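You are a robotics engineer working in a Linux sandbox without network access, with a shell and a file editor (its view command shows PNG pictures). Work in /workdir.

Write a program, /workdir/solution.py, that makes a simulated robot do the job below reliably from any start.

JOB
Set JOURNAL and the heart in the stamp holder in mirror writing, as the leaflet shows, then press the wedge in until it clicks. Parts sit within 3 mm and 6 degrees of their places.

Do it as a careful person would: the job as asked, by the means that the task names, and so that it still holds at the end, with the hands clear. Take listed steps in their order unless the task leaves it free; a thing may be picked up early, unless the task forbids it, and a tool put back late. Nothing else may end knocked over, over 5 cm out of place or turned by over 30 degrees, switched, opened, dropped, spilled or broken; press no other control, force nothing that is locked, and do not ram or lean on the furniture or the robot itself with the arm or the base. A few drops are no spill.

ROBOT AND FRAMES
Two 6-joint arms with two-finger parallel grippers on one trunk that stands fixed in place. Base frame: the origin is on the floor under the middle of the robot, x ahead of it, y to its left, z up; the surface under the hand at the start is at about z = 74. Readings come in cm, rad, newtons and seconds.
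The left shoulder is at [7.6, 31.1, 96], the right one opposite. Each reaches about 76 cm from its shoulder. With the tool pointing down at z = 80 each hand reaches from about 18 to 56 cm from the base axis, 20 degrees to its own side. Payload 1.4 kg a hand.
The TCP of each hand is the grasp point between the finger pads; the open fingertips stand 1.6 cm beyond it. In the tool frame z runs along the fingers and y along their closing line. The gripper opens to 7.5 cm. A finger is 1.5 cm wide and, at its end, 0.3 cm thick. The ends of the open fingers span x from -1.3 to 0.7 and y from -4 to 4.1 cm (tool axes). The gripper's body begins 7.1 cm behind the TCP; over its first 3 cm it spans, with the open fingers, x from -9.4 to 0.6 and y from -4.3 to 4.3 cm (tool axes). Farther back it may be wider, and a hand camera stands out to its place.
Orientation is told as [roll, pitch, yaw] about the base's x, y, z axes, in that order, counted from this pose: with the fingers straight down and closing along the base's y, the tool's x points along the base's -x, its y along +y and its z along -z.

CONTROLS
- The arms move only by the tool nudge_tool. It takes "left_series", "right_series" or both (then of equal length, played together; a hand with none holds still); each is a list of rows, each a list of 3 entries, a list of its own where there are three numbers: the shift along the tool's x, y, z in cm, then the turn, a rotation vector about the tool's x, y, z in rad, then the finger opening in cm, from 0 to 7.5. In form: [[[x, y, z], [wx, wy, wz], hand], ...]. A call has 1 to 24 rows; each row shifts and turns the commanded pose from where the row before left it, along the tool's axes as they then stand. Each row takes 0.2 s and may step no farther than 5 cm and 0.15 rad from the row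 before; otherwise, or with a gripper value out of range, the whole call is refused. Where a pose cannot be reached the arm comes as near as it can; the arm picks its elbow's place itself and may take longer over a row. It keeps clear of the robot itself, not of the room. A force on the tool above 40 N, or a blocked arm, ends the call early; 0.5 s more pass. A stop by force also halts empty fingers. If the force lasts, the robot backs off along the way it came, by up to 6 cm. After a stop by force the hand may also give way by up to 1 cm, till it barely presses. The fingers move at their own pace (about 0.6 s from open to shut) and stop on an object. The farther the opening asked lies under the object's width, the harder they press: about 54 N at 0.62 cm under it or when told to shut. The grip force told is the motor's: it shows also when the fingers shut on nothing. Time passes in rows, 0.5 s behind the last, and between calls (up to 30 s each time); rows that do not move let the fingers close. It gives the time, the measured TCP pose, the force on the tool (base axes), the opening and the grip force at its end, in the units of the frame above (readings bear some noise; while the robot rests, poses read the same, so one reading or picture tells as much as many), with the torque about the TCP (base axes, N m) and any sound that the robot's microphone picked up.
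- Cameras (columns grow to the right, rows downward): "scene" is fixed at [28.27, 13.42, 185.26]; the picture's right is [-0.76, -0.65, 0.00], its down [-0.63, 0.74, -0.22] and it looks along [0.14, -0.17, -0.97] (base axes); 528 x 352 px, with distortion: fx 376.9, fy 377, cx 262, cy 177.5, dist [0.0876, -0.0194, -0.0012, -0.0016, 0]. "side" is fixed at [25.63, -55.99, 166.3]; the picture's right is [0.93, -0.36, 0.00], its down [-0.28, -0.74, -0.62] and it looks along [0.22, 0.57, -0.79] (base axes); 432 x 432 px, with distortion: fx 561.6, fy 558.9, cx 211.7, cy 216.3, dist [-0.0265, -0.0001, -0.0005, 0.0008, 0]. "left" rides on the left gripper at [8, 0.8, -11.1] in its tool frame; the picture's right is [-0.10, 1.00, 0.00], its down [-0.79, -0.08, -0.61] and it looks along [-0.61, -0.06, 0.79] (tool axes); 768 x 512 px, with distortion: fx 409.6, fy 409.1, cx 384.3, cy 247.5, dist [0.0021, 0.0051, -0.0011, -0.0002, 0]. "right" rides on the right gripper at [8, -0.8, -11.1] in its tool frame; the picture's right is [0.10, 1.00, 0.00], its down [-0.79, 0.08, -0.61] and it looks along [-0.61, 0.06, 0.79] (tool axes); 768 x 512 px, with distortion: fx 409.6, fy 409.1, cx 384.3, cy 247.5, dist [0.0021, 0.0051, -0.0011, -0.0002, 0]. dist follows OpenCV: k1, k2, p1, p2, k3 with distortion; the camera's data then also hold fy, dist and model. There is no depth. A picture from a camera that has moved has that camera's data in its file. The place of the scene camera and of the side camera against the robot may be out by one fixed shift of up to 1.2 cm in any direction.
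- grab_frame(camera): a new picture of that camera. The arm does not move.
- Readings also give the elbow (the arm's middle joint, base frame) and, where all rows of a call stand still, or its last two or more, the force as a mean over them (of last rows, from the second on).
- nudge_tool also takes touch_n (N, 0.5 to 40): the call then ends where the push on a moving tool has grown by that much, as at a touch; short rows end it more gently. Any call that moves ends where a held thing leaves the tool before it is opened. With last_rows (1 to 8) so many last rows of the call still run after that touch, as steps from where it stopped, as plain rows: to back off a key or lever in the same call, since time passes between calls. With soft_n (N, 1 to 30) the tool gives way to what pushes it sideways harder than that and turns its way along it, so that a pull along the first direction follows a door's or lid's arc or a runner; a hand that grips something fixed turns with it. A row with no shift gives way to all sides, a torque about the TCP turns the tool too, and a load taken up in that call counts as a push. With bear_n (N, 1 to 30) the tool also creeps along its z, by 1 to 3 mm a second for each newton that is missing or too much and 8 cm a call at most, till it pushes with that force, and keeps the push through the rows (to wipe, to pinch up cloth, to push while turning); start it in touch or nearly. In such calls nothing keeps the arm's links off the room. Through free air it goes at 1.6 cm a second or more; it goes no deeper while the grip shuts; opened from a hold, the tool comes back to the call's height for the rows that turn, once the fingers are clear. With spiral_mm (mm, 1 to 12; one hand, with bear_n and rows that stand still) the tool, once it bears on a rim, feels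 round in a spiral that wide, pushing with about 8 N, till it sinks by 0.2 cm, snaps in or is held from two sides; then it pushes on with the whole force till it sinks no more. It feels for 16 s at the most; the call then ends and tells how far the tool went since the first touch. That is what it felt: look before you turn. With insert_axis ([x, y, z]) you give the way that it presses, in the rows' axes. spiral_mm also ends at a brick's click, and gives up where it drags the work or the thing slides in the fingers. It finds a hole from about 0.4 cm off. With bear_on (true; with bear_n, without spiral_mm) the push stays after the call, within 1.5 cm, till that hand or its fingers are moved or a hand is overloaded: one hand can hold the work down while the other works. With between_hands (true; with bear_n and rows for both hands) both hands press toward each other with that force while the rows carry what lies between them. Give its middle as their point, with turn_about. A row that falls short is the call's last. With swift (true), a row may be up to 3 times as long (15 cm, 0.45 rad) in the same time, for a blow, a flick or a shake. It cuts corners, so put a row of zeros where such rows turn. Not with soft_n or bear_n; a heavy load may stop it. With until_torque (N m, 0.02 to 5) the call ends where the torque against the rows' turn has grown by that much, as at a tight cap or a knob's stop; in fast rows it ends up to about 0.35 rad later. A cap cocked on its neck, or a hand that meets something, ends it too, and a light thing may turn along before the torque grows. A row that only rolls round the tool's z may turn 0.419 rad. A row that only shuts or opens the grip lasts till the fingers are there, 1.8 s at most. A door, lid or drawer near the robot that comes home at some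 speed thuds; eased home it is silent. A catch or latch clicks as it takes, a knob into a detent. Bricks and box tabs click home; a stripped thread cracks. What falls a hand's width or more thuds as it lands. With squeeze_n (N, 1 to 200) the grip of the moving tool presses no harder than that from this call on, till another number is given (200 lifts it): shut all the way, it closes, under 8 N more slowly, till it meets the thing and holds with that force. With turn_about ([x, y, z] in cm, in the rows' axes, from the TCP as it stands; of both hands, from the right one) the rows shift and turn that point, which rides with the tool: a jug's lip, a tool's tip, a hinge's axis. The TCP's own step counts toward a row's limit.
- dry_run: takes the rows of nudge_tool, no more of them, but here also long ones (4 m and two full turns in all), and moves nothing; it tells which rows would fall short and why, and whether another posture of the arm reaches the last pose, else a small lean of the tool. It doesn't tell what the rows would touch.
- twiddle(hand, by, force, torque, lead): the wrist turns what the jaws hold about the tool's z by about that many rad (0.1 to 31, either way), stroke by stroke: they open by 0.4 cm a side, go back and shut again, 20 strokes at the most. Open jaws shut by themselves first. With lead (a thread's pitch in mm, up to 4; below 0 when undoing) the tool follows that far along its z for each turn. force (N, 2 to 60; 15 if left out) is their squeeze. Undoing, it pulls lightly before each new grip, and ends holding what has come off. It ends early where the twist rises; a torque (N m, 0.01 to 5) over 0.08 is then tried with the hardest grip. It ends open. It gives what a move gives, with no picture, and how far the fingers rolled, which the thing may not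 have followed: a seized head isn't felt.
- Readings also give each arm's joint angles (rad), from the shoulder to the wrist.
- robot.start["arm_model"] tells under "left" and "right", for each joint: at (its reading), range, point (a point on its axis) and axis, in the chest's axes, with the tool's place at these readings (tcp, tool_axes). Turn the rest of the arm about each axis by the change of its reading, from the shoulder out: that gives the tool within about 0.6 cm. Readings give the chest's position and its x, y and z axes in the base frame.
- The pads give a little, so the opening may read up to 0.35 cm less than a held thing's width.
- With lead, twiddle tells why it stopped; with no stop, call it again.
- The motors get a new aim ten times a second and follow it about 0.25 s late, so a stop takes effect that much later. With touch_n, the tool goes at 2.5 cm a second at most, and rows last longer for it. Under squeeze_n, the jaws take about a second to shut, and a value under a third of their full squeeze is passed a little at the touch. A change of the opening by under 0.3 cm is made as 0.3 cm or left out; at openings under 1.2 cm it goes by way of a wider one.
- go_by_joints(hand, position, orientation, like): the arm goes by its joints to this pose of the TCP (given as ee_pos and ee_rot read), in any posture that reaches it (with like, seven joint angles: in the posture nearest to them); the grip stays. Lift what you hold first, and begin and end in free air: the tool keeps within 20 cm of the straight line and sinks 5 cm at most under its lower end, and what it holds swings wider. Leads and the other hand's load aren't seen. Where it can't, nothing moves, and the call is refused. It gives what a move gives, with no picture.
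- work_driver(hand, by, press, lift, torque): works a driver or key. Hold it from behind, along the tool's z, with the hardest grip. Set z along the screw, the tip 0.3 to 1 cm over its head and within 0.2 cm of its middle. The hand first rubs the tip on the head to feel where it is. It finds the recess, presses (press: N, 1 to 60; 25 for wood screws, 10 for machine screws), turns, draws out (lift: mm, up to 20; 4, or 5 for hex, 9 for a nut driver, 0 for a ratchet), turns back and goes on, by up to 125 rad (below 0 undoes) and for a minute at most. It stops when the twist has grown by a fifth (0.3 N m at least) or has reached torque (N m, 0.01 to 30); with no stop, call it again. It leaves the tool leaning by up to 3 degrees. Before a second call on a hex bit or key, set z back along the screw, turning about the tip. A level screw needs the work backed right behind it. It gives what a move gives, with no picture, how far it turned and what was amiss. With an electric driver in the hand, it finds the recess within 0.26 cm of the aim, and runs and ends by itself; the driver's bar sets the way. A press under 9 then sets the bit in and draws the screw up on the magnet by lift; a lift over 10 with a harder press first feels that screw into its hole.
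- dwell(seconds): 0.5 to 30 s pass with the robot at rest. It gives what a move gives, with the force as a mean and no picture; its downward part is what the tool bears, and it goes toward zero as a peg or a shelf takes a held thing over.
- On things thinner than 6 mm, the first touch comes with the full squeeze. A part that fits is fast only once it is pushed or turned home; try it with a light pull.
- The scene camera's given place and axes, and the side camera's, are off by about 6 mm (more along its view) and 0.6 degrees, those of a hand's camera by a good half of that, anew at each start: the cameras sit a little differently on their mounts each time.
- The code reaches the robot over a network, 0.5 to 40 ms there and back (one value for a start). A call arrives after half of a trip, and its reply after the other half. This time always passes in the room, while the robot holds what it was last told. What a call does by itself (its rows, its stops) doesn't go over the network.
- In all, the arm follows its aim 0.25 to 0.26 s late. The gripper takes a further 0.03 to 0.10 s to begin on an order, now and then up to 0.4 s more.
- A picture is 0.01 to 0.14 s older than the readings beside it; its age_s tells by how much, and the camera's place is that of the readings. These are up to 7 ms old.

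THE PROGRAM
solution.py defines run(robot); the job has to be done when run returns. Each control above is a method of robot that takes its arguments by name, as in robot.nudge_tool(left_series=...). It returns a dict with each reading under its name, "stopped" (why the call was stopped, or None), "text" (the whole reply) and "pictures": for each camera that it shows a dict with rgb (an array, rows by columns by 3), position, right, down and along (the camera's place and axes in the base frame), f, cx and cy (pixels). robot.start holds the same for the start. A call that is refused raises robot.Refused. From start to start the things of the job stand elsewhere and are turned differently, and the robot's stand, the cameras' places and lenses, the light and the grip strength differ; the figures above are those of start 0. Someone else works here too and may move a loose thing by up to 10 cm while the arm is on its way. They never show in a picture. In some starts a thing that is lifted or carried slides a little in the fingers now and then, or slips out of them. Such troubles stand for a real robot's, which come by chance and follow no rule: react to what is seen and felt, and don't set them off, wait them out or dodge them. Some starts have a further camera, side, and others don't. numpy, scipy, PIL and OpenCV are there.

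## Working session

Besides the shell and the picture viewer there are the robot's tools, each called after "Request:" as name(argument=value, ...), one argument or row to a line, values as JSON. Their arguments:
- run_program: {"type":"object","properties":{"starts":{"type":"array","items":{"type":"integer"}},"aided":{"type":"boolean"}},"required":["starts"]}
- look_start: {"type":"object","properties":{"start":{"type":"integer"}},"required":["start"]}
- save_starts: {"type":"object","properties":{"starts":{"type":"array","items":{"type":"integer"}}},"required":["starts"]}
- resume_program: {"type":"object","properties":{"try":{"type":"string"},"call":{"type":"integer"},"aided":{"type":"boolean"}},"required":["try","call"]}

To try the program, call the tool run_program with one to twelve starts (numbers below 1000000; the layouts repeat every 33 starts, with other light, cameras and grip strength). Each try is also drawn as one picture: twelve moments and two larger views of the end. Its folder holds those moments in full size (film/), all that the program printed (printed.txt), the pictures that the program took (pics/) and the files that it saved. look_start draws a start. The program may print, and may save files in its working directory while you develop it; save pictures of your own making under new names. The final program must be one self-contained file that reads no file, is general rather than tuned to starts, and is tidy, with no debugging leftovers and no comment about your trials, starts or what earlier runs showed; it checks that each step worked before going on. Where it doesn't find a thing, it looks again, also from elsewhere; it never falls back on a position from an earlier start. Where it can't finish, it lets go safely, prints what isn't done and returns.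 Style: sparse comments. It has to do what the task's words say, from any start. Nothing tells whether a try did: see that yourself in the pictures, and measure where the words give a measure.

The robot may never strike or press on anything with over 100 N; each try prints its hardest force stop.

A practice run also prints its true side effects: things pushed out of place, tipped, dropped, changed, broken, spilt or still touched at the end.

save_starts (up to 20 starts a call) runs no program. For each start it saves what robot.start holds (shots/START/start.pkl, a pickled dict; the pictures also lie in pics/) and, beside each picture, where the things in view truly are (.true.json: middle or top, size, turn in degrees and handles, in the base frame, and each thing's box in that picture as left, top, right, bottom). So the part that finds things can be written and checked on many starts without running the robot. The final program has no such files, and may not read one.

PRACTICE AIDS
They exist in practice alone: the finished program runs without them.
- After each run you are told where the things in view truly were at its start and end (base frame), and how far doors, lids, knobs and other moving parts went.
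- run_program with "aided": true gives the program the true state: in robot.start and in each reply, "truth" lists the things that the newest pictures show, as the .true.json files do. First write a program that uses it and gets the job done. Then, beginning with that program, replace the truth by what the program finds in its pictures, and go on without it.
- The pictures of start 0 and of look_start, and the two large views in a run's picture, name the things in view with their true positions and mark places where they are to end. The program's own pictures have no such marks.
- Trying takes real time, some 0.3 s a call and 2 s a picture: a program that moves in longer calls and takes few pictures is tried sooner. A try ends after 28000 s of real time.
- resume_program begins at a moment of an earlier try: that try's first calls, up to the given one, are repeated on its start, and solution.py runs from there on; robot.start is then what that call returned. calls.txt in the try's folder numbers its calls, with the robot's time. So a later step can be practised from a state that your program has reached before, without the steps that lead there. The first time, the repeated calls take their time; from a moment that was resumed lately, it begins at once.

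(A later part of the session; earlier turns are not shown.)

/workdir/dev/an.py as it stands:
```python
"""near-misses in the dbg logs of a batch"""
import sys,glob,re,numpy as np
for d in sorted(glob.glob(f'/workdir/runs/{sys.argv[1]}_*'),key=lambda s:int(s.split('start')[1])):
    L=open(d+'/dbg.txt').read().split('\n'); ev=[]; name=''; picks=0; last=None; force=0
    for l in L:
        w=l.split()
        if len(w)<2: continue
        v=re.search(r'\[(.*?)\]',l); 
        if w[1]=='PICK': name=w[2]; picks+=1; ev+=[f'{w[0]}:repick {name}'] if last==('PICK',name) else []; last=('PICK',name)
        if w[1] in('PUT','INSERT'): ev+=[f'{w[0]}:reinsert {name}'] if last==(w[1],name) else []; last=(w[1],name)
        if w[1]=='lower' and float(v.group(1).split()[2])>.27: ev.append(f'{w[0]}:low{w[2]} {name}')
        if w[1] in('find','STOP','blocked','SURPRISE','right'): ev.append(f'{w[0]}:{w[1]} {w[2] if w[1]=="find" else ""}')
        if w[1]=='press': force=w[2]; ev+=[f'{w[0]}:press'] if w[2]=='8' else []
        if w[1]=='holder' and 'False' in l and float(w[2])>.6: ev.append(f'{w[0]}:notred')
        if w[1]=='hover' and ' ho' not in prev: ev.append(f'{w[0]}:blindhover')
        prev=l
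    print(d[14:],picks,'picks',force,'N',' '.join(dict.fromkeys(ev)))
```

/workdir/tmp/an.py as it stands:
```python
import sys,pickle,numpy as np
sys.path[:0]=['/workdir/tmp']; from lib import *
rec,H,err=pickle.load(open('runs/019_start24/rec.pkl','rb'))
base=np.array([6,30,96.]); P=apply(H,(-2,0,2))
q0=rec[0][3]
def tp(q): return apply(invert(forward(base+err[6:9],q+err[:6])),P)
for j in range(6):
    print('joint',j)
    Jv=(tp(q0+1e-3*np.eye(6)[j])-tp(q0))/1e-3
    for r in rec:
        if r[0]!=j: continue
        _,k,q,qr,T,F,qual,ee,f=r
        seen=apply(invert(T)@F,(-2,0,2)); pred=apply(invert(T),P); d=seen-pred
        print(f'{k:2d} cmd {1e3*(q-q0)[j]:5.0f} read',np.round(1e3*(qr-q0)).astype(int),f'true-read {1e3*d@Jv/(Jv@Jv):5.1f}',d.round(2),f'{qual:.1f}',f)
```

View /workdir/tmp/a.png

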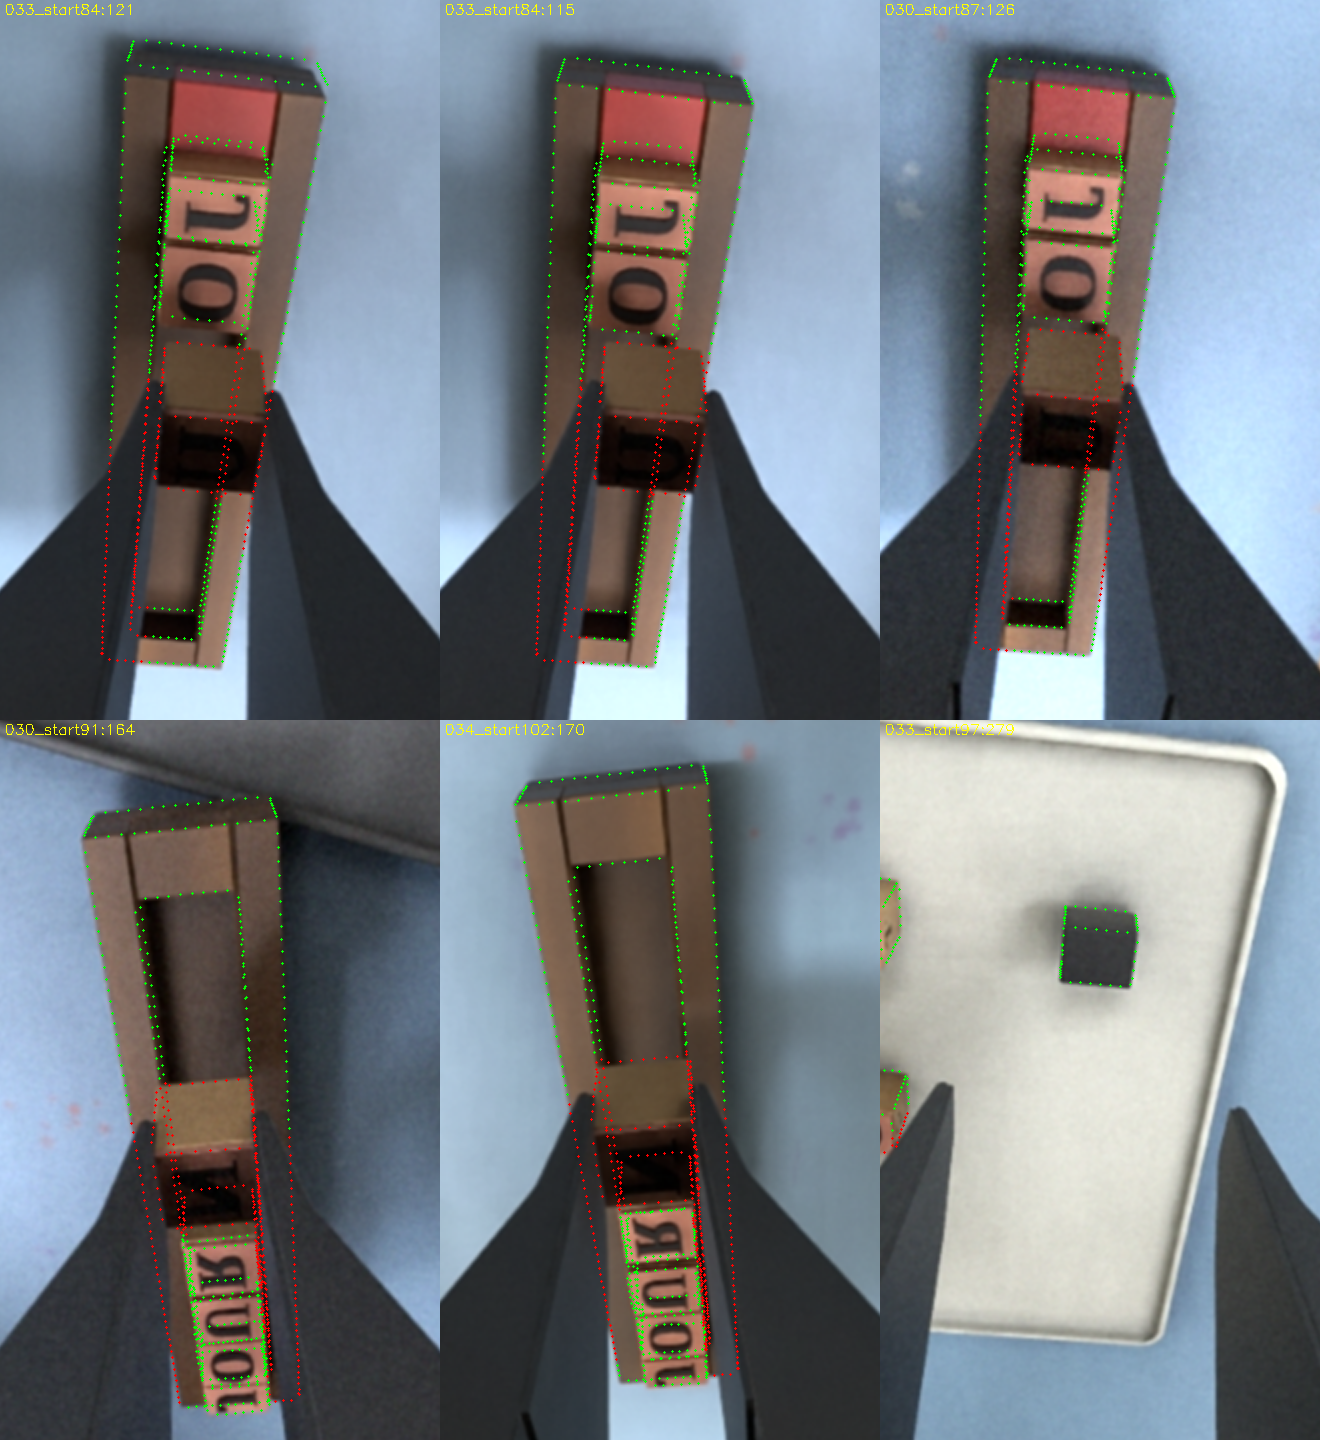

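Request:
run_program(
  starts=[109,110,111,112,113,114,115,116,118,119,120,121],
  aided=true,
)

```text
start 109: the program ran to its end; ended at 422 s after 286 calls; force stops 0; side effects: none; picture: runs/035_start109/film.png
truly, at the start (base frame, cm): stamp holder middle [38.0, -5.6, 75.0], turned -66.0 degrees; letter j block middle [52.3, 20.5, 75.6], turned -58.0 degrees; letter o block middle [47.3, 17.3, 75.6], turned -58.0 degrees; letter u block middle [46.6, -26.8, 75.6], turned -122.0 degrees; letter r block middle [51.7, -30.0, 75.6], turned -122.0 degrees; letter n block middle [44.3, 21.9, 75.6], turned -58.0 degrees; letter a block middle [46.5, 29.8, 75.6], turned -58.0 degrees; letter l block middle [41.4, 26.6, 75.6], turned -58.0 degrees; heart block middle [43.7, -31.4, 75.6], turned -122.0 degrees; locking wedge middle [40.8, -36.1, 75.5], turned -122.0 degrees; letter t block middle [45.8, -39.3, 75.6], turned -122.0 degrees; letter e block middle [49.4, 25.1, 75.6], turned -58.0 degrees; letter s block middle [48.8, -34.6, 75.6], turned -122.0 degrees; white type tray middle [46.2, -33.0, 74.4], turned -122.0 degrees; grey type tray middle [46.9, 23.5, 74.4], turned -58.0 degrees
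truly, at the end (base frame, cm): stamp holder middle [29.6, -2.1, 75.0], turned -90.0 degrees; letter j block middle [29.6, -8.4, 76.2], turned -90.0 degrees; letter o block middle [29.6, -6.9, 76.2], turned -90.0 degrees; letter u block middle [29.6, -5.2, 76.2], turned -90.0 degrees; letter r block middle [29.6, -3.6, 76.2], turned -90.0 degrees; letter n block middle [29.6, -2.0, 76.2], turned -90.0 degrees; letter a block middle [29.6, -0.3, 76.2], turned -90.0 degrees; letter l block middle [29.6, 1.2, 76.2], turned -90.0 degrees; heart block middle [29.6, 2.6, 76.2], turned -90.0 degrees; locking wedge middle [29.6, 4.2, 76.1], turned -88.0 degrees; letter t block middle [45.8, -39.3, 75.6], turned -122.0 degrees; white type tray middle [46.2, -33.0, 74.4], turned -122.0 degrees; letter s block middle [48.8, -34.6, 75.6], turned -122.0 degrees; letter e block middle [49.4, 25.1, 75.6], turned -58.0 degrees; grey type tray middle [46.9, 23.5, 74.4], turned -58.0 degrees
done
calls 287 real 375

start 110: the program ran to its end; ended at 483 s after 320 calls; force stops 0; side effects: none; picture: runs/035_start110/film.png
truly, at the start (base frame, cm): stamp holder middle [56.3, -3.6, 75.0], turned -163.0 degrees; letter j block middle [59.9, 17.8, 75.6], turned -60.0 degrees; letter o block middle [54.7, 14.8, 75.6], turned -60.0 degrees; letter u block middle [52.6, -19.9, 75.6], turned -102.0 degrees; letter r block middle [58.5, -21.1, 75.6], turned -102.0 degrees; letter n block middle [52.0, 19.6, 75.6], turned -60.0 degrees; letter a block middle [54.5, 27.4, 75.6], turned -60.0 degrees; letter l block middle [49.3, 24.4, 75.6], turned -60.0 degrees; heart block middle [51.5, -25.3, 75.6], turned -102.0 degrees; locking wedge middle [50.4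, -30.7, 75.5], turned -102.0 degrees; grey type tray middle [54.6, 21.1, 74.4], turned -60.0 degrees; letter e block middle [57.2, 22.6, 75.6], turned -60.0 degrees; letter t block middle [56.3, -31.9, 75.6], turned -102.0 degrees; white type tray middle [54.5, -25.9, 74.4], turned -102.0 degrees
truly, at the end (base frame, cm): stamp holder middle [27.3, -1.5, 75.0], turned -91.0 degrees; letter j block middle [27.2, -7.8, 76.2], turned -91.0 degrees; letter o block middle [27.2, -6.4, 76.2], turned -91.0 degrees; letter u block middle [27.2, -4.7, 76.2], turned -91.0 degrees; letter r block middle [27.3, -3.1, 76.2], turned -91.0 degrees; letter n block middle [27.3, -1.4, 76.2], turned -91.0 degrees; letter a block middle [27.3, 0.2, 76.2], turned -91.0 degrees; letter l block middle [27.4, 1.7, 76.2], turned -91.0 degrees; heart block middle [27.4, 3.2, 76.2], turned -91.0 degrees; locking wedge middle [27.4, 4.7, 76.1], turned 89.0 degrees; letter t block middle [56.3, -31.9, 75.6], turned -102.0 degrees; white type tray middle [54.5, -25.9, 74.4], turned -102.0 degrees; letter s block middle [57.4, -26.5, 75.6], turned -102.0 degrees; grey type tray middle [54.6, 21.1, 74.4], turned -60.0 degrees
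done
calls 321 real 437

start 111: the program ran to its end; ended at 505 s after 341 calls; force stops 0; side effects: none; picture: runs/035_start111/film.png
truly, at the start (base frame, cm): stamp holder middle [52.5, 11.9, 75.0], turned 2.0 degrees; letter j block middle [43.8, 24.1, 75.6], turned -129.0 degrees; letter o block middle [39.2, 27.9, 75.6], turned -129.0 degrees; letter u block middle [47.8, -6.5, 75.6], turned -69.0 degrees; letter r block middle [53.4, -4.4, 75.6], turned -69.0 degrees; letter n block middle [42.7, 32.1, 75.6], turned -129.0 degrees; letter a block middle [50.8, 32.6, 75.6], turned -129.0 degrees; letter l block middle [46.2, 36.4, 75.6], turned -129.0 degrees; heart block middle [49.7, -11.6, 75.6], turned -69.0 degrees; locking wedge middle [51.7, -16.8, 75.5], turned -69.0 degrees; letter e block middle [47.3, 28.3, 75.6], turned -129.0 degrees; grey type tray middle [45.0, 30.2, 74.4], turned -129.0 degrees; letter t block middle [57.3, -14.6, 75.6], turned -69.0 degrees; white type tray middle [52.5, -10.6, 74.4], turned -69.0 degrees
truly, at the end (base frame, cm): stamp holder middle [29.3, -1.0, 75.0], turned -90.0 degrees; letter j block middle [29.3, -7.3, 76.2], turned -90.0 degrees; letter o block middle [29.3, -5.8, 76.2], turned -89.0 degrees; letter u block middle [29.3, -4.1, 76.2], turned -90.0 degrees; letter r block middle [29.3, -2.5, 76.2], turned -89.0 degrees; letter n block middle [29.3, -0.8, 76.2], turned -89.0 degrees; letter a block middle [29.3, 0.8, 76.2], turned -89.0 degrees; letter l block middle [29.3, 2.3, 76.2], turned -89.0 degrees; heart block middle [29.2, 3.8, 76.2], turned -90.0 degrees; locking wedge middle [29.2, 5.3, 76.1], turned 90.0 degrees; grey type tray middle [45.0, 30.2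, 74.4], turned -129.0 degrees; letter e block middle [47.3, 28.3, 75.6], turned -129.0 degrees
done
calls 342 real 441

start 112: the program ran to its end; ended at 484 s after 320 calls; force stops 0; side effects: none; picture: runs/035_start112/film.png
truly, at the start (base frame, cm): stamp holder middle [63.8, 0.1, 75.0], turned -134.0 degrees; letter j block middle [60.9, 23.7, 75.6], turned -65.0 degrees; letter o block middle [55.5, 21.2, 75.6], turned -65.0 degrees; letter u block middle [44.3, -19.7, 75.6], turned -64.0 degrees; letter r block middle [49.6, -17.0, 75.6], turned -64.0 degrees; letter n block middle [53.1, 26.2, 75.6], turned -65.0 degrees; letter a block middle [56.2, 33.7, 75.6], turned -65.0 degrees; letter l block middle [50.8, 31.2, 75.6], turned -65.0 degrees; heart block middle [46.7, -24.6, 75.6], turned -64.0 degrees; locking wedge middle [49.1, -29.6, 75.5], turned -64.0 degrees; white type tray middle [49.4, -23.3, 74.4], turned -64.0 degrees; letter t block middle [54.5, -26.9, 75.6], turned -64.0 degrees; letter s block middle [52.1, -22.0, 75.6], turned -64.0 degrees; grey type tray middle [55.8, 27.4, 74.4], turned -65.0 degrees; letter e block middle [58.6, 28.7, 75.6], turned -65.0 degrees
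truly, at the end (base frame, cm): stamp holder middle [31.4, -0.6, 75.0], turned -89.0 degrees; letter j block middle [31.4, -7.0, 76.2], turned -89.0 degrees; letter o block middle [31.4, -5.6, 76.2], turned -89.0 degrees; letter u block middle [31.4, -3.9, 76.2], turned -89.0 degrees; letter r block middle [31.4, -2.3, 76.2], turned -89.0 degrees; letter n block middle [31.4, -0.6, 76.2], turned -89.0 degrees; letter a block middle [31.3, 1.0, 76.2], turned -89.0 degrees; letter l block middle [31.3, 2.5, 76.2], turned -89.0 degrees; heart block middle [31.3, 4.0, 76.2], turned -89.0 degrees; locking wedge middle [31.3, 5.6, 76.1], turned 91.0 degrees; white type tray middle [49.4, -23.3, 74.4], turned -64.0 degrees; letter t block middle [54.5, -26.9, 75.6], turned -64.0 degrees; letter s block middle [52.1, -22.0, 75.6], turned -64.0 degrees; grey type tray middle [55.8, 27.4, 74.4], turned -65.0 degrees; letter e block middle [58.6, 28.7, 75.6], turned -65.0 degrees
done
calls 321 real 418

start 113: the program ran to its end; ended at 520 s after 346 calls; force stops 0; side effects: none; picture: runs/035_start113/film.png
truly, at the start (base frame, cm): stamp holder middle [42.0, 14.6, 75.0], turned 64.0 degrees; letter j block middle [66.0, 9.5, 75.6], turned -74.0 degrees; letter o block middle [60.2, 7.8, 75.6], turned -74.0 degrees; letter u block middle [41.0, -18.4, 75.6], turned -72.0 degrees; letter r block middle [46.7, -16.6, 75.6], turned -72.0 degrees; letter n block middle [58.6, 13.1, 75.6], turned -74.0 degrees; letter a block middle [62.8, 20.1, 75.6], turned -74.0 degrees; letter l block middle [57.1, 18.4, 75.6], turned -74.0 degrees; heart block middle [42.6, -23.6, 75.6], turned -72.0 degrees; locking wedge middle [44.3, -28.9, 75.5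], turned -72.0 degrees; letter t block middle [50.0, -27.0, 75.6], turned -72.0 degrees; white type tray middle [45.5, -22.7, 74.4], turned -72.0 degrees; letter s block middle [48.4, -21.8, 75.6], turned -72.0 degrees; grey type tray middle [61.5, 14.0, 74.4], turned -74.0 degrees; letter e block middle [64.4, 14.8, 75.6], turned -74.0 degrees
truly, at the end (base frame, cm): stamp holder middle [30.4, -0.9, 75.0], turned -91.0 degrees; letter j block middle [30.3, -7.3, 76.2], turned -90.0 degrees; letter o block middle [30.3, -5.8, 76.2], turned -91.0 degrees; letter u block middle [30.4, -4.1, 76.2], turned -91.0 degrees; letter r block middle [30.4, -2.5, 76.2], turned -91.0 degrees; letter n block middle [30.4, -0.8, 76.2], turned -91.0 degrees; letter a block middle [30.4, 0.8, 76.2], turned -91.0 degrees; letter l block middle [30.4, 2.3, 76.2], turned -91.0 degrees; heart block middle [30.4, 3.8, 76.2], turned -91.0 degrees; locking wedge middle [30.4, 5.3, 76.1], turned 90.0 degrees; letter t block middle [50.0, -27.0, 75.6], turned -72.0 degrees; white type tray middle [45.5, -22.7, 74.4], turned -72.0 degrees; letter s block middle [48.4, -21.8, 75.6], turned -72.0 degrees
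done
calls 347 real 462

start 114: the program ran to its end; ended at 520 s after 342 calls; force stops 0; side effects: none; picture: runs/035_start114/film.png
truly, at the start (base frame, cm): stamp holder middle [44.9, -4.8, 75.0], turned 108.0 degrees; letter j block middle [63.7, 9.0, 75.6], turned -91.0 degrees; letter o block middle [57.7, 9.1, 75.6], turned -91.0 degrees; letter u block middle [43.2, -23.8, 75.6], turned -72.0 degrees; letter r block middle [49.0, -22.0, 75.6], turned -72.0 degrees; letter n block middle [57.8, 14.6, 75.6], turned -91.0 degrees; letter a block middle [63.9, 20.0, 75.6], turned -91.0 degrees; letter l block middle [57.9, 20.1, 75.6], turned -91.0 degrees; heart block middle [44.9, -29.1, 75.6], turned -72.0 degrees; locking wedge middle [46.6, -34.3, 75.5], turned -72.0 degrees; white type tray middle [47.8, -28.1, 74.4], turned -72.0 degrees; letter s block middle [50.6, -27.2, 75.6], turned -72.0 degrees; letter t block middle [52.3, -32.5, 75.6], turned -72.0 degrees
truly, at the end (base frame, cm): stamp holder middle [31.6, -0.4, 75.0], turned -87.0 degrees; letter j block middle [32.0, -6.8, 76.2], turned -87.0 degrees; letter o block middle [31.9, -5.3, 76.2], turned -87.0 degrees; letter u block middle [31.8, -3.7, 76.2], turned -87.0 degrees; letter r block middle [31.7, -2.1, 76.2], turned -87.0 degrees; letter n block middle [31.6, -0.4, 76.2], turned -87.0 degrees; letter a block middle [31.5, 1.2, 76.2], turned -87.0 degrees; letter l block middle [31.4, 2.7, 76.2], turned -87.0 degrees; heart block middle [31.3, 4.2, 76.2], turned -87.0 degrees; locking wedge middle [31.2, 5.8, 76.1], turned 93.0 degrees; white type tray middle [47.8, -28.1, 74.4], turned -72.0 degrees; letter t block middle [52.3, -32.5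, 75.6], turned -72.0 degrees; letter s block middle [50.6, -27.2, 75.6], turned -72.0 degrees
done
calls 343 real 440

start 115: the program ran to its end; ended at 427 s after 278 calls; force stops 0; side effects: none; picture: runs/035_start115/film.png
truly, at the start (base frame, cm): stamp holder middle [48.0, -6.3, 75.0], turned 97.0 degrees; letter j block middle [42.7, 10.9, 75.6], turned -113.0 degrees; letter o block middle [37.2, 13.3, 75.6], turned -113.0 degrees; letter u block middle [49.2, -26.0, 75.6], turned -100.0 degrees; letter r block middle [55.1, -27.1, 75.6], turned -100.0 degrees; letter n block middle [39.4, 18.3, 75.6], turned -113.0 degrees; letter a block middle [47.1, 21.0, 75.6], turned -113.0 degrees; letter l block middle [41.6, 23.4, 75.6], turned -113.0 degrees; heart block middle [48.2, -31.4, 75.6], turned -100.0 degrees; locking wedge middle [47.3, -36.9, 75.5], turned -100.0 degrees; grey type tray middle [42.1, 17.1, 74.4], turned -113.0 degrees; letter e block middle [44.9, 15.9, 75.6], turned -113.0 degrees; letter t block middle [53.2, -37.9, 75.6], turned -100.0 degrees; white type tray middle [51.2, -32.0, 74.4], turned -100.0 degrees; letter s block middle [54.1, -32.5, 75.6], turned -100.0 degrees
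truly, at the end (base frame, cm): stamp holder middle [30.6, -3.8, 75.0], turned -90.0 degrees; letter j block middle [30.6, -10.1, 76.2], turned -90.0 degrees; letter o block middle [30.6, -8.6, 76.2], turned -90.0 degrees; letter u block middle [30.6, -6.9, 76.2], turned -90.0 degrees; letter r block middle [30.6, -5.3, 76.2], turned -90.0 degrees; letter n block middle [30.6, -3.7, 76.2], turned -90.0 degrees; letter a block middle [30.6, -2.0, 76.2], turned -90.0 degrees; letter l block middle [30.6, -0.5, 76.2], turned -90.0 degrees; heart block middle [30.6, 0.9, 76.2], turned -90.0 degrees; locking wedge middle [30.6, 2.5, 76.1], turned 90.0 degrees; letter t block middle [53.2, -37.9, 75.6], turned -100.0 degrees; white type tray middle [51.2, -32.0, 74.4], turned -100.0 degrees; letter s block middle [54.1, -32.5, 75.6], turned -100.0 degrees; grey type tray middle [42.1, 17.1, 74.4], turned -113.0 degrees; letter e block middle [44.9, 15.9, 75.6], turned -113.0 degrees
done
calls 279 real 377

start 116: the program ran to its end; ended at 427 s after 280 calls; force stops 0; side effects: none; picture: runs/035_start116/film.png
truly, at the start (base frame, cm): stamp holder middle [44.9, 0.1, 75.0], turned 33.0 degrees; letter j block middle [50.3, 16.0, 75.6], turned -119.0 degrees; letter o block middle [45.1, 18.9, 75.6], turned -119.0 degrees; letter u block middle [35.8, -24.0, 75.6], turned -62.0 degrees; letter r block middle [41.1, -21.2, 75.6], turned -62.0 degrees; letter n block middle [47.7, 23.7, 75.6], turned -119.0 degrees; letter a block middle [55.7, 25.5, 75.6], turned -119.0 degrees; letter l block middle [50.4, 28.5, 75.6], turned -119.0 degrees; heart block middle [38.4, -28.9, 75.6], turned -62.0 degrees; locking wedge middle [41.0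, -33.7, 75.5], turned -62.0 degrees; letter s block middle [43.7, -26.1, 75.6], turned -62.0 degrees; white type tray middle [41.1, -27.5, 74.4], turned -62.0 degrees; letter t block middle [46.3, -30.9, 75.6], turned -62.0 degrees; grey type tray middle [50.4, 22.2, 74.4], turned -119.0 degrees; letter e block middle [53.0, 20.8, 75.6], turned -119.0 degrees
truly, at the end (base frame, cm): stamp holder middle [30.5, -1.2, 75.0], turned -91.0 degrees; letter j block middle [30.3, -7.6, 76.2], turned -91.0 degrees; letter o block middle [30.3, -6.2, 76.2], turned -91.0 degrees; letter u block middle [30.4, -4.5, 76.2], turned -91.0 degrees; letter r block middle [30.4, -2.9, 76.2], turned -91.0 degrees; letter n block middle [30.4, -1.2, 76.2], turned -91.0 degrees; letter a block middle [30.5, 0.4, 76.2], turned -91.0 degrees; letter l block middle [30.5, 1.9, 76.2], turned -91.0 degrees; heart block middle [30.6, 3.4, 76.2], turned -91.0 degrees; locking wedge middle [30.6, 5.0, 76.1], turned 88.0 degrees; white type tray middle [41.1, -27.5, 74.4], turned -62.0 degrees; letter t block middle [46.3, -30.9, 75.6], turned -62.0 degrees; letter s block middle [43.7, -26.1, 75.6], turned -62.0 degrees; grey type tray middle [50.4, 22.2, 74.4], turned -119.0 degrees; letter e block middle [53.0, 20.8, 75.6], turned -119.0 degrees
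done
calls 281 real 377

start 118: the program ran to its end; ended at 547 s after 306 calls; force stops 0; side effects: none; picture: runs/035_start118/film.png
truly, at the start (base frame, cm): stamp holder middle [55.6, -2.4, 75.0], turned -167.0 degrees; letter j block middle [52.9, 14.0, 75.6], turned -68.0 degrees; letter o block middle [47.3, 11.8, 75.6], turned -68.0 degrees; letter u block middle [55.9, -18.2, 75.6], turned -97.0 degrees; letter r block middle [61.8, -18.9, 75.6], turned -97.0 degrees; letter n block middle [45.3, 16.9, 75.6], turned -68.0 degrees; letter a block middle [48.8, 24.2, 75.6], turned -68.0 degrees; letter l block middle [43.3, 22.0, 75.6], turned -68.0 degrees; heart block middle [55.2, -23.6, 75.6], turned -97.0 degrees; locking wedge middle [54.6, -29.1, 75.5], turned -97.0 degrees; grey type tray middle [48.1, 18.0, 74.4], turned -68.0 degrees; letter e block middle [50.9, 19.1, 75.6], turned -68.0 degrees
truly, at the end (base frame, cm): stamp holder middle [31.2, -0.3, 75.0], turned -90.0 degrees; letter j block middle [31.2, -6.7, 76.2], turned -90.0 degrees; letter o block middle [31.2, -5.3, 76.2], turned -90.0 degrees; letter u block middle [31.2, -3.6, 76.2], turned -90.0 degrees; letter r block middle [31.2, -2.0, 76.2], turned -90.0 degrees; letter n block middle [31.2, -0.3, 76.2], turned -90.0 degrees; letter a block middle [31.2, 1.3, 76.2], turned -90.0 degrees; letter l block middle [31.2, 3.0, 76.2], turned -90.0 degrees; heart block middle [55.2, -23.6, 75.6], turned -97.0 degrees; locking wedge middle [54.6, -29.1, 75.5], turned -97.0 degrees; grey type tray middle [48.1, 18.0, 74.4], turned -68.0 degrees; letter e block middle [50.9, 19.1, 75.6], turned -68.0 degrees; letter t block middle [60.6, -29.8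, 75.6], turned -97.0 degrees; white type tray middle [58.2, -24.0, 74.4], turned -97.0 degrees
stopped: cannot set the heart
not done: set the heart, set the wedge, press the wedge in
calls 307 real 434

start 119: the program ran to its end; ended at 525 s after 337 calls; force stops 0; side effects: none; picture: runs/035_start119/film.png
truly, at the start (base frame, cm): stamp holder middle [57.5, 2.6, 75.0], turned -148.0 degrees; letter j block middle [57.9, 18.5, 75.6], turned -116.0 degrees; letter o block middle [52.5, 21.1, 75.6], turned -116.0 degrees; letter u block middle [49.7, -20.4, 75.6], turned -99.0 degrees; letter r block middle [55.6, -21.4, 75.6], turned -99.0 degrees; letter n block middle [54.9, 26.1, 75.6], turned -116.0 degrees; letter a block middle [62.7, 28.4, 75.6], turned -116.0 degrees; letter l block middle [57.3, 31.0, 75.6], turned -116.0 degrees; heart block middle [48.8, -25.9, 75.6], turned -99.0 degrees; locking wedge middle [48.0, -31.3, 75.5], turned -99.0 degrees; letter t block middle [53.9, -32.2, 75.6], turned -99.0 degrees; white type tray middle [51.8, -26.3, 74.4], turned -99.0 degrees; letter s block middle [54.8, -26.8, 75.6], turned -99.0 degrees; grey type tray middle [57.6, 24.8, 74.4], turned -116.0 degrees
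truly, at the end (base frame, cm): stamp holder middle [31.4, -2.1, 75.0], turned -90.0 degrees; letter j block middle [31.3, -8.4, 76.2], turned -90.0 degrees; letter o block middle [31.4, -7.0, 76.2], turned -90.0 degrees; letter u block middle [31.3, -5.3, 76.2], turned -90.0 degrees; letter r block middle [31.4, -3.7, 76.2], turned -90.0 degrees; letter n block middle [31.4, -2.0, 76.2], turned -91.0 degrees; letter a block middle [31.4, -0.4, 76.2], turned -91.0 degrees; letter l block middle [31.4, 1.1, 76.2], turned -90.0 degrees; heart block middle [31.4, 2.6, 76.2], turned -91.0 degrees; locking wedge middle [31.4, 4.2, 76.1], turned 90.0 degrees; letter t block middle [53.9, -32.2, 75.6], turned -99.0 degrees; white type tray middle [51.8, -26.3, 74.4], turned -99.0 degrees; letter s block middle [54.8, -26.8, 75.6], turned -99.0 degrees; grey type tray middle [57.6, 24.8, 74.4], turned -116.0 degrees
done
calls 338 real 443

start 120: the program ran to its end; ended at 505 s after 331 calls; force stops 0; side effects: none; picture: runs/035_start120/film.png
truly, at the start (base frame, cm): stamp holder middle [57.1, -0.3, 75.0], turned 59.0 degrees; letter j block middle [58.4, 19.7, 75.6], turned -101.0 degrees; letter o block middle [52.5, 20.8, 75.6], turned -101.0 degrees; letter u block middle [48.6, -18.5, 75.6], turned -124.0 degrees; letter r block middle [53.6, -21.8, 75.6], turned -124.0 degrees; letter n block middle [53.5, 26.2, 75.6], turned -101.0 degrees; letter a block middle [60.5, 30.5, 75.6], turned -101.0 degrees; letter l block middle [54.6, 31.6, 75.6], turned -101.0 degrees; heart block middle [45.6, -23.1, 75.6], turned -124.0 degrees; locking wedge middle [42.6, -27.7, 75.5], turned -124.0 degrees; white type tray middle [48.1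, -24.8, 74.4], turned -124.0 degrees; letter s block middle [50.6, -26.4, 75.6], turned -124.0 degrees; letter t block middle [47.5, -31.0, 75.6], turned -124.0 degrees; grey type tray middle [56.5, 25.7, 74.4], turned -101.0 degrees
truly, at the end (base frame, cm): stamp holder middle [30.5, -1.3, 75.0], turned -91.0 degrees; letter j block middle [30.4, -7.6, 76.2], turned -91.0 degrees; letter o block middle [30.4, -6.1, 76.2], turned -91.0 degrees; letter u block middle [30.5, -4.5, 76.2], turned -91.0 degrees; letter r block middle [30.5, -2.8, 76.2], turned -91.0 degrees; letter n block middle [30.5, -1.2, 76.2], turned -91.0 degrees; letter a block middle [30.5, 0.5, 76.2], turned -91.0 degrees; letter l block middle [30.6, 2.0, 76.2], turned -91.0 degrees; heart block middle [30.6, 3.4, 76.2], turned -92.0 degrees; locking wedge middle [30.6, 5.0, 76.1], turned -91.0 degrees; letter t block middle [47.5, -31.0, 75.6], turned -124.0 degrees; white type tray middle [48.1, -24.8, 74.4], turned -124.0 degrees; letter s block middle [50.6, -26.4, 75.6], turned -124.0 degrees; grey type tray middle [56.5, 25.7, 74.4], turned -101.0 degrees
done
calls 332 real 433

start 121: the program ran to its end; ended at 507 s after 320 calls; force stops 0; side effects: none; picture: runs/035_start121/film.png
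truly, at the start (base frame, cm): stamp holder middle [51.4, -0.1, 75.0], turned 130.0 degrees; letter j block middle [53.5, 15.6, 75.6], turned -87.0 degrees; letter o block middle [47.5, 15.3, 75.6], turned -87.0 degrees; letter u block middle [50.7, -16.2, 75.6], turned -81.0 degrees; letter r block middle [56.6, -15.2, 75.6], turned -81.0 degrees; letter n block middle [47.3, 20.8, 75.6], turned -87.0 degrees; letter a block middle [53.0, 26.6, 75.6], turned -87.0 degrees; letter l block middle [47.0, 26.3, 75.6], turned -87.0 degrees; heart block middle [51.6, -21.6, 75.6], turned -81.0 degrees; locking wedge middle [52.5, -27.1, 75.5], turned -81.0 degrees; white type tray middle [54.6, -21.1, 74.4], turned -81.0 degrees; letter s block middle [57.5, -20.7, 75.6], turned -81.0 degrees; letter t block middle [58.4, -26.1, 75.6], turned -81.0 degrees; grey type tray middle [50.3, 20.9, 74.4], turned -87.0 degrees; letter e block middle [53.3, 21.1, 75.6], turned -87.0 degrees
truly, at the end (base frame, cm): stamp holder middle [30.3, -1.0, 75.0], turned -89.0 degrees; letter j block middle [30.4, -7.3, 76.2], turned -89.0 degrees; letter o block middle [30.4, -5.9, 76.2], turned -89.0 degrees; letter u block middle [30.4, -4.2, 76.2], turned -89.0 degrees; letter r block middle [30.4, -2.6, 76.2], turned -89.0 degrees; letter n block middle [30.3, -0.9, 76.2], turned -89.0 degrees; letter a block middle [30.3, 0.7, 76.2], turned -89.0 degrees; letter l block middle [30.3, 2.2, 76.2], turned -89.0 degrees; heart block middle [30.3, 3.7, 76.2], turned -89.0 degrees; locking wedge middle [30.3, 5.3, 76.1], turned 91.0 degrees; grey type tray middle [50.3, 20.9, 74.4], turned -87.0 degrees; letter e block middle [53.3, 21.1, 75.6], turned -87.0 degrees; letter t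 block middle [58.4, -26.1, 75.6], turned -81.0 degrees; white type tray middle [54.6, -21.1, 74.4], turned -81.0 degrees
done
calls 321 real 436
```

```bash
cd /workdir; sed -i "s/if w\[1\]=='lower' and float/if w[1]=='lower' and float(w[2])>1.3 and float/" dev/an.py; python dev/an.py 035 | sed -E 's/[0-9]+:find [JONA] //g'
```

```text
035_start109 10 picks 24 N 18:find holder 276:press
035_start110 14 picks 24 N 18:SURPRISE  231:SURPRISE  310:press
035_start111 17 picks 20 N 134:repick R 136:find R 141:repick R 332:press
035_start112 13 picks 20 N 18:find holder 311:press
035_start113 15 picks 20 N 19:find holder 337:press
035_start114 17 picks 20 N 19:find holder 121:repick U 123:repick U 333:press
035_start115 12 picks 12 N 68:repick O 70:repick O 169:SURPRISE  271:press
035_start116 10 picks 12 N 259:low1.60 wedge 273:press
035_start118 12 picks 0 N 18:find holder 20:repick holder 196:find N
035_start119 15 picks 28 N 18:find holder 28:repick holder 30:find holder 33:repick holder 71:low1.60 J 72:low1.60 J 288:low1.60 heart 326:press
035_start120 15 picks 12 N 18:find holder 203:SURPRISE  245:SURPRISE  324:press
035_start121 14 picks 12 N 223:SURPRISE  303:find holder 313:press
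```

```bash
cd /workdir; awk '$1>=225' runs/035_start118/dbg.txt | grep -v -e like -e '   holder' | cut -c1-150 | tail -60; grep -n "heart\| he" runs/035_start118/dbg.txt | head -8 | cut -c1-150
```

```text
225  look left ho0.9 L1.0 A@-1.86,0.10 heart@-0.27,0.24 w [ 0.01  0.01 -0.01]
228  at grip [-0.02 -0.08  0.04]
229  shut 1.69 [-0.1   0.05 -0.04]
230   hand L 0.75 32 [ 0.06 -0.02  0.05  0.   -0.01 -0.  ]
230  look left ho0.8  w [ 0. -0. -0.]
232   hand L 0.50 32 [ 0.01 -0.01  0.    0.    0.   -0.  ]
232  look left ho0.9  w [ 0. -0.  0.]
232 INSERT L [-3.16 -0.14  4.74] 0.06
234   lower 2.85 [-0.11 -0.07 -0.07] [-0.7, 0.8, 0.3]
235   hand L 0.56 32 [ 0.02  0.02  0.    0.    0.01 -0.  ]
235  look left ho0.9  w [0.   0.01 0.  ]
235   hover [-0.14 -0.04  2.78]
238   ready [-0.01 -0.04  2.54]
239   lower 1.60 [0.04 0.01 0.08] [0.1, 0.6, 1.1]
241   slid [ 0.22 -0.03  1.6 ] [-0.2, 0.7, 0.8]
242   lower 1.00 [-0.05 -0.03  0.28] [-0.4, 0.0, 0.3]
246  look left ho0.7 J@6.49,0.01 O@4.96,0.01 U@3.30,0.00 R@1.64,-0.01 N@-0.02,-0.01 A@-1.61,0.05 L@-3.34,0.04 w [0.   0.   0.01]
248  look left ho0.5 O@4.96,0.02 U@3.30,0.02 R@1.65,0.01 N@-0.01,0.01 A@-1.67,-0.00 L@-3.32,-0.01 w [-0.01 -0.01  0.  ]
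251  look right ho0.8 J@6.44,0.02 O@4.92,0.02 U@3.26,0.01 R@1.60,0.01 N@0.02,0.00 A@-1.64,-0.00 L@-3.37,-0.01 w [-0.  0. -0.]
254  look left ho0.8 J@6.43,0.02 O@4.91,0.01 U@3.25,0.01 R@1.60,0.00 N@-0.06,-0.00 A@-1.65,-0.00 L@-3.37,-0.01 w [-0.01 -0.01  0.  ]
257  look right ho0.8 J@6.42,0.01 O@4.97,0.01 U@3.25,0.00 R@1.66,-0.00 N@0.00,-0.01 A@-1.65,-0.01 L@-3.38,-0.02 w [0.01 0.03 0.01]
260  look left ho0.8 J@6.47,0.01 O@4.95,0.00 U@3.29,-0.00 R@1.63,-0.01 N@-0.02,-0.01 A@-1.68,-0.02 L@-3.40,-0.02 w [0.01 0.02 0.01]
263  look right ho0.8 J@6.42,0.01 O@4.97,0.00 U@3.24,-0.00 R@1.65,-0.01 N@-0.00,-0.01 A@-1.66,-0.02 L@-3.38,-0.02 w [-0.  0.  0.]
266  look left ho0.8 J@6.40,0.08 O@4.95,0.01 U@3.29,0.00 R@1.63,-0.01 N@-0.02,-0.01 A@-1.68,0.05 L@-3.41,-0.02 w [ 0.   -0.    0.01]
269  look right ho0.8 J@6.40,0.07 O@4.95,0.07 U@3.30,-0.01 R@1.64,-0.01 N@-0.01,-0.02 A@-1.67,0.04 L@-3.33,0.04 w [0.02 0.03 0.01]
272  look left ho0.8 J@6.39,0.07 O@4.94,-0.00 U@3.28,-0.01 R@1.62,-0.01 N@-0.03,-0.02 A@-1.69,-0.02 L@-3.34,-0.03 w [-0.01 -0.   -0.  ]
275  look right ho0.8 J@6.34,0.01 O@4.89,0.00 U@3.23,-0.00 R@1.58,-0.01 N@-0.08,-0.01 A@-1.67,-0.02 L@-3.39,-0.02 w [-0.03 -0.04 -0.01]
278  look left ho0.8 J@6.46,0.01 O@4.94,0.00 U@3.28,-0.01 R@1.63,-0.01 N@-0.03,-0.02 A@-1.68,0.05 L@-3.34,-0.03 w [-0.    0.01  0.  ]
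281  look right ho0.8 J@6.41,0.02 O@4.96,0.01 U@3.24,0.01 R@1.65,-0.00 N@-0.01,-0.01 A@-1.66,-0.01 L@-3.39,-0.02 w [ 0.01 -0.    0.  ]
284  look left ho0.8 J@6.39,0.08 O@4.94,0.08 U@3.28,0.00 R@1.62,0.06 N@-0.03,0.06 A@-1.69,0.05 L@-3.41,0.05 w [ 0.02 -0.01  0.01]
287  look right ho0.8 J@6.40,0.02 O@4.95,0.01 U@3.29,0.01 R@1.64,0.00 N@-0.02,-0.01 A@-1.68,-0.01 L@-3.33,-0.02 w [-0.    0.01  0.  ]
290  look left ho0.8 J@6.45,0.01 O@4.93,0.01 U@3.28,0.00 R@1.69,-0.01 N@0.03,-0.01 A@-1.62,-0.02 L@-3.35,-0.03 w [-0.01  0.05  0.  ]
293  look right ho0.8 J@6.40,0.01 O@4.95,0.00 U@3.29,-0.01 R@1.64,-0.01 N@-0.02,-0.02 A@-1.68,0.04 L@-3.40,0.04 w [0.01 0.01 0.01]
296  look left ho0.8 J@6.37,0.09 O@4.92,0.08 U@3.20,0.00 R@1.61,-0.00 N@-0.04,-0.01 A@-1.70,0.05 L@-3.42,-0.02 w [ 0.01 -0.04  0.  ]
299  look right ho0.8 J@6.41,0.01 O@4.96,0.01 U@3.23,-0.00 R@1.64,-0.01 N@-0.01,-0.01 A@-1.67,-0.02 L@-3.39,-0.03 w [-0.01 -0.   -0.  ]
302  look left ho0.8 J@6.38,0.08 O@4.93,0.01 U@3.27,0.00 R@1.61,-0.01 N@-0.05,-0.01 A@-1.70,0.05 L@-3.36,-0.03 w [-0.   -0.02  0.  ]
305  look right ho0.8 J@6.39,0.01 O@4.94,0.01 U@3.29,0.00 R@1.63,-0.00 N@-0.03,-0.01 A@-1.68,0.05 L@-3.34,0.04 w [0.01 0.02 0.01]
10: 12  look right ho0.8 he0.7 R0.9 U1.0 S0.7 T0.7 we0.7  w [-0. -0. -0.]
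12: 14  look right he0.8 R0.6 S0.8 T0.8 we0.8  w [-0.03 -0.01 -0.  ]
15: 16  look right he0.8 R0.9 T0.8 U0.9 S0.7 we0.9  w [ 0.   -0.01  0.02]
106:102  look right he0.9 R0.8 U0.9 we0.9  w [-0.01  0.01 -0.03]
150:145  look right he0.9 T0.9 S1.0  w [ 0.03 -0.01  0.  ]
240:225  look left ho0.9 L1.0 A@-1.86,0.10 heart@-0.27,0.24 w [ 0.01  0.01 -0.01]
```

```bash
cd /workdir; python dev/sn.py 1.5 1 035_start118:225 2>&1 | grep -e look -e holder
```

```text
225    holder 0.85 176 ends 28 28 True 48.65 50.74
225  look left ho0.9 L1.0 A@-1.86,0.09 heart@-0.27,0.24 w [ 0.01  0.01 -0.01]
```

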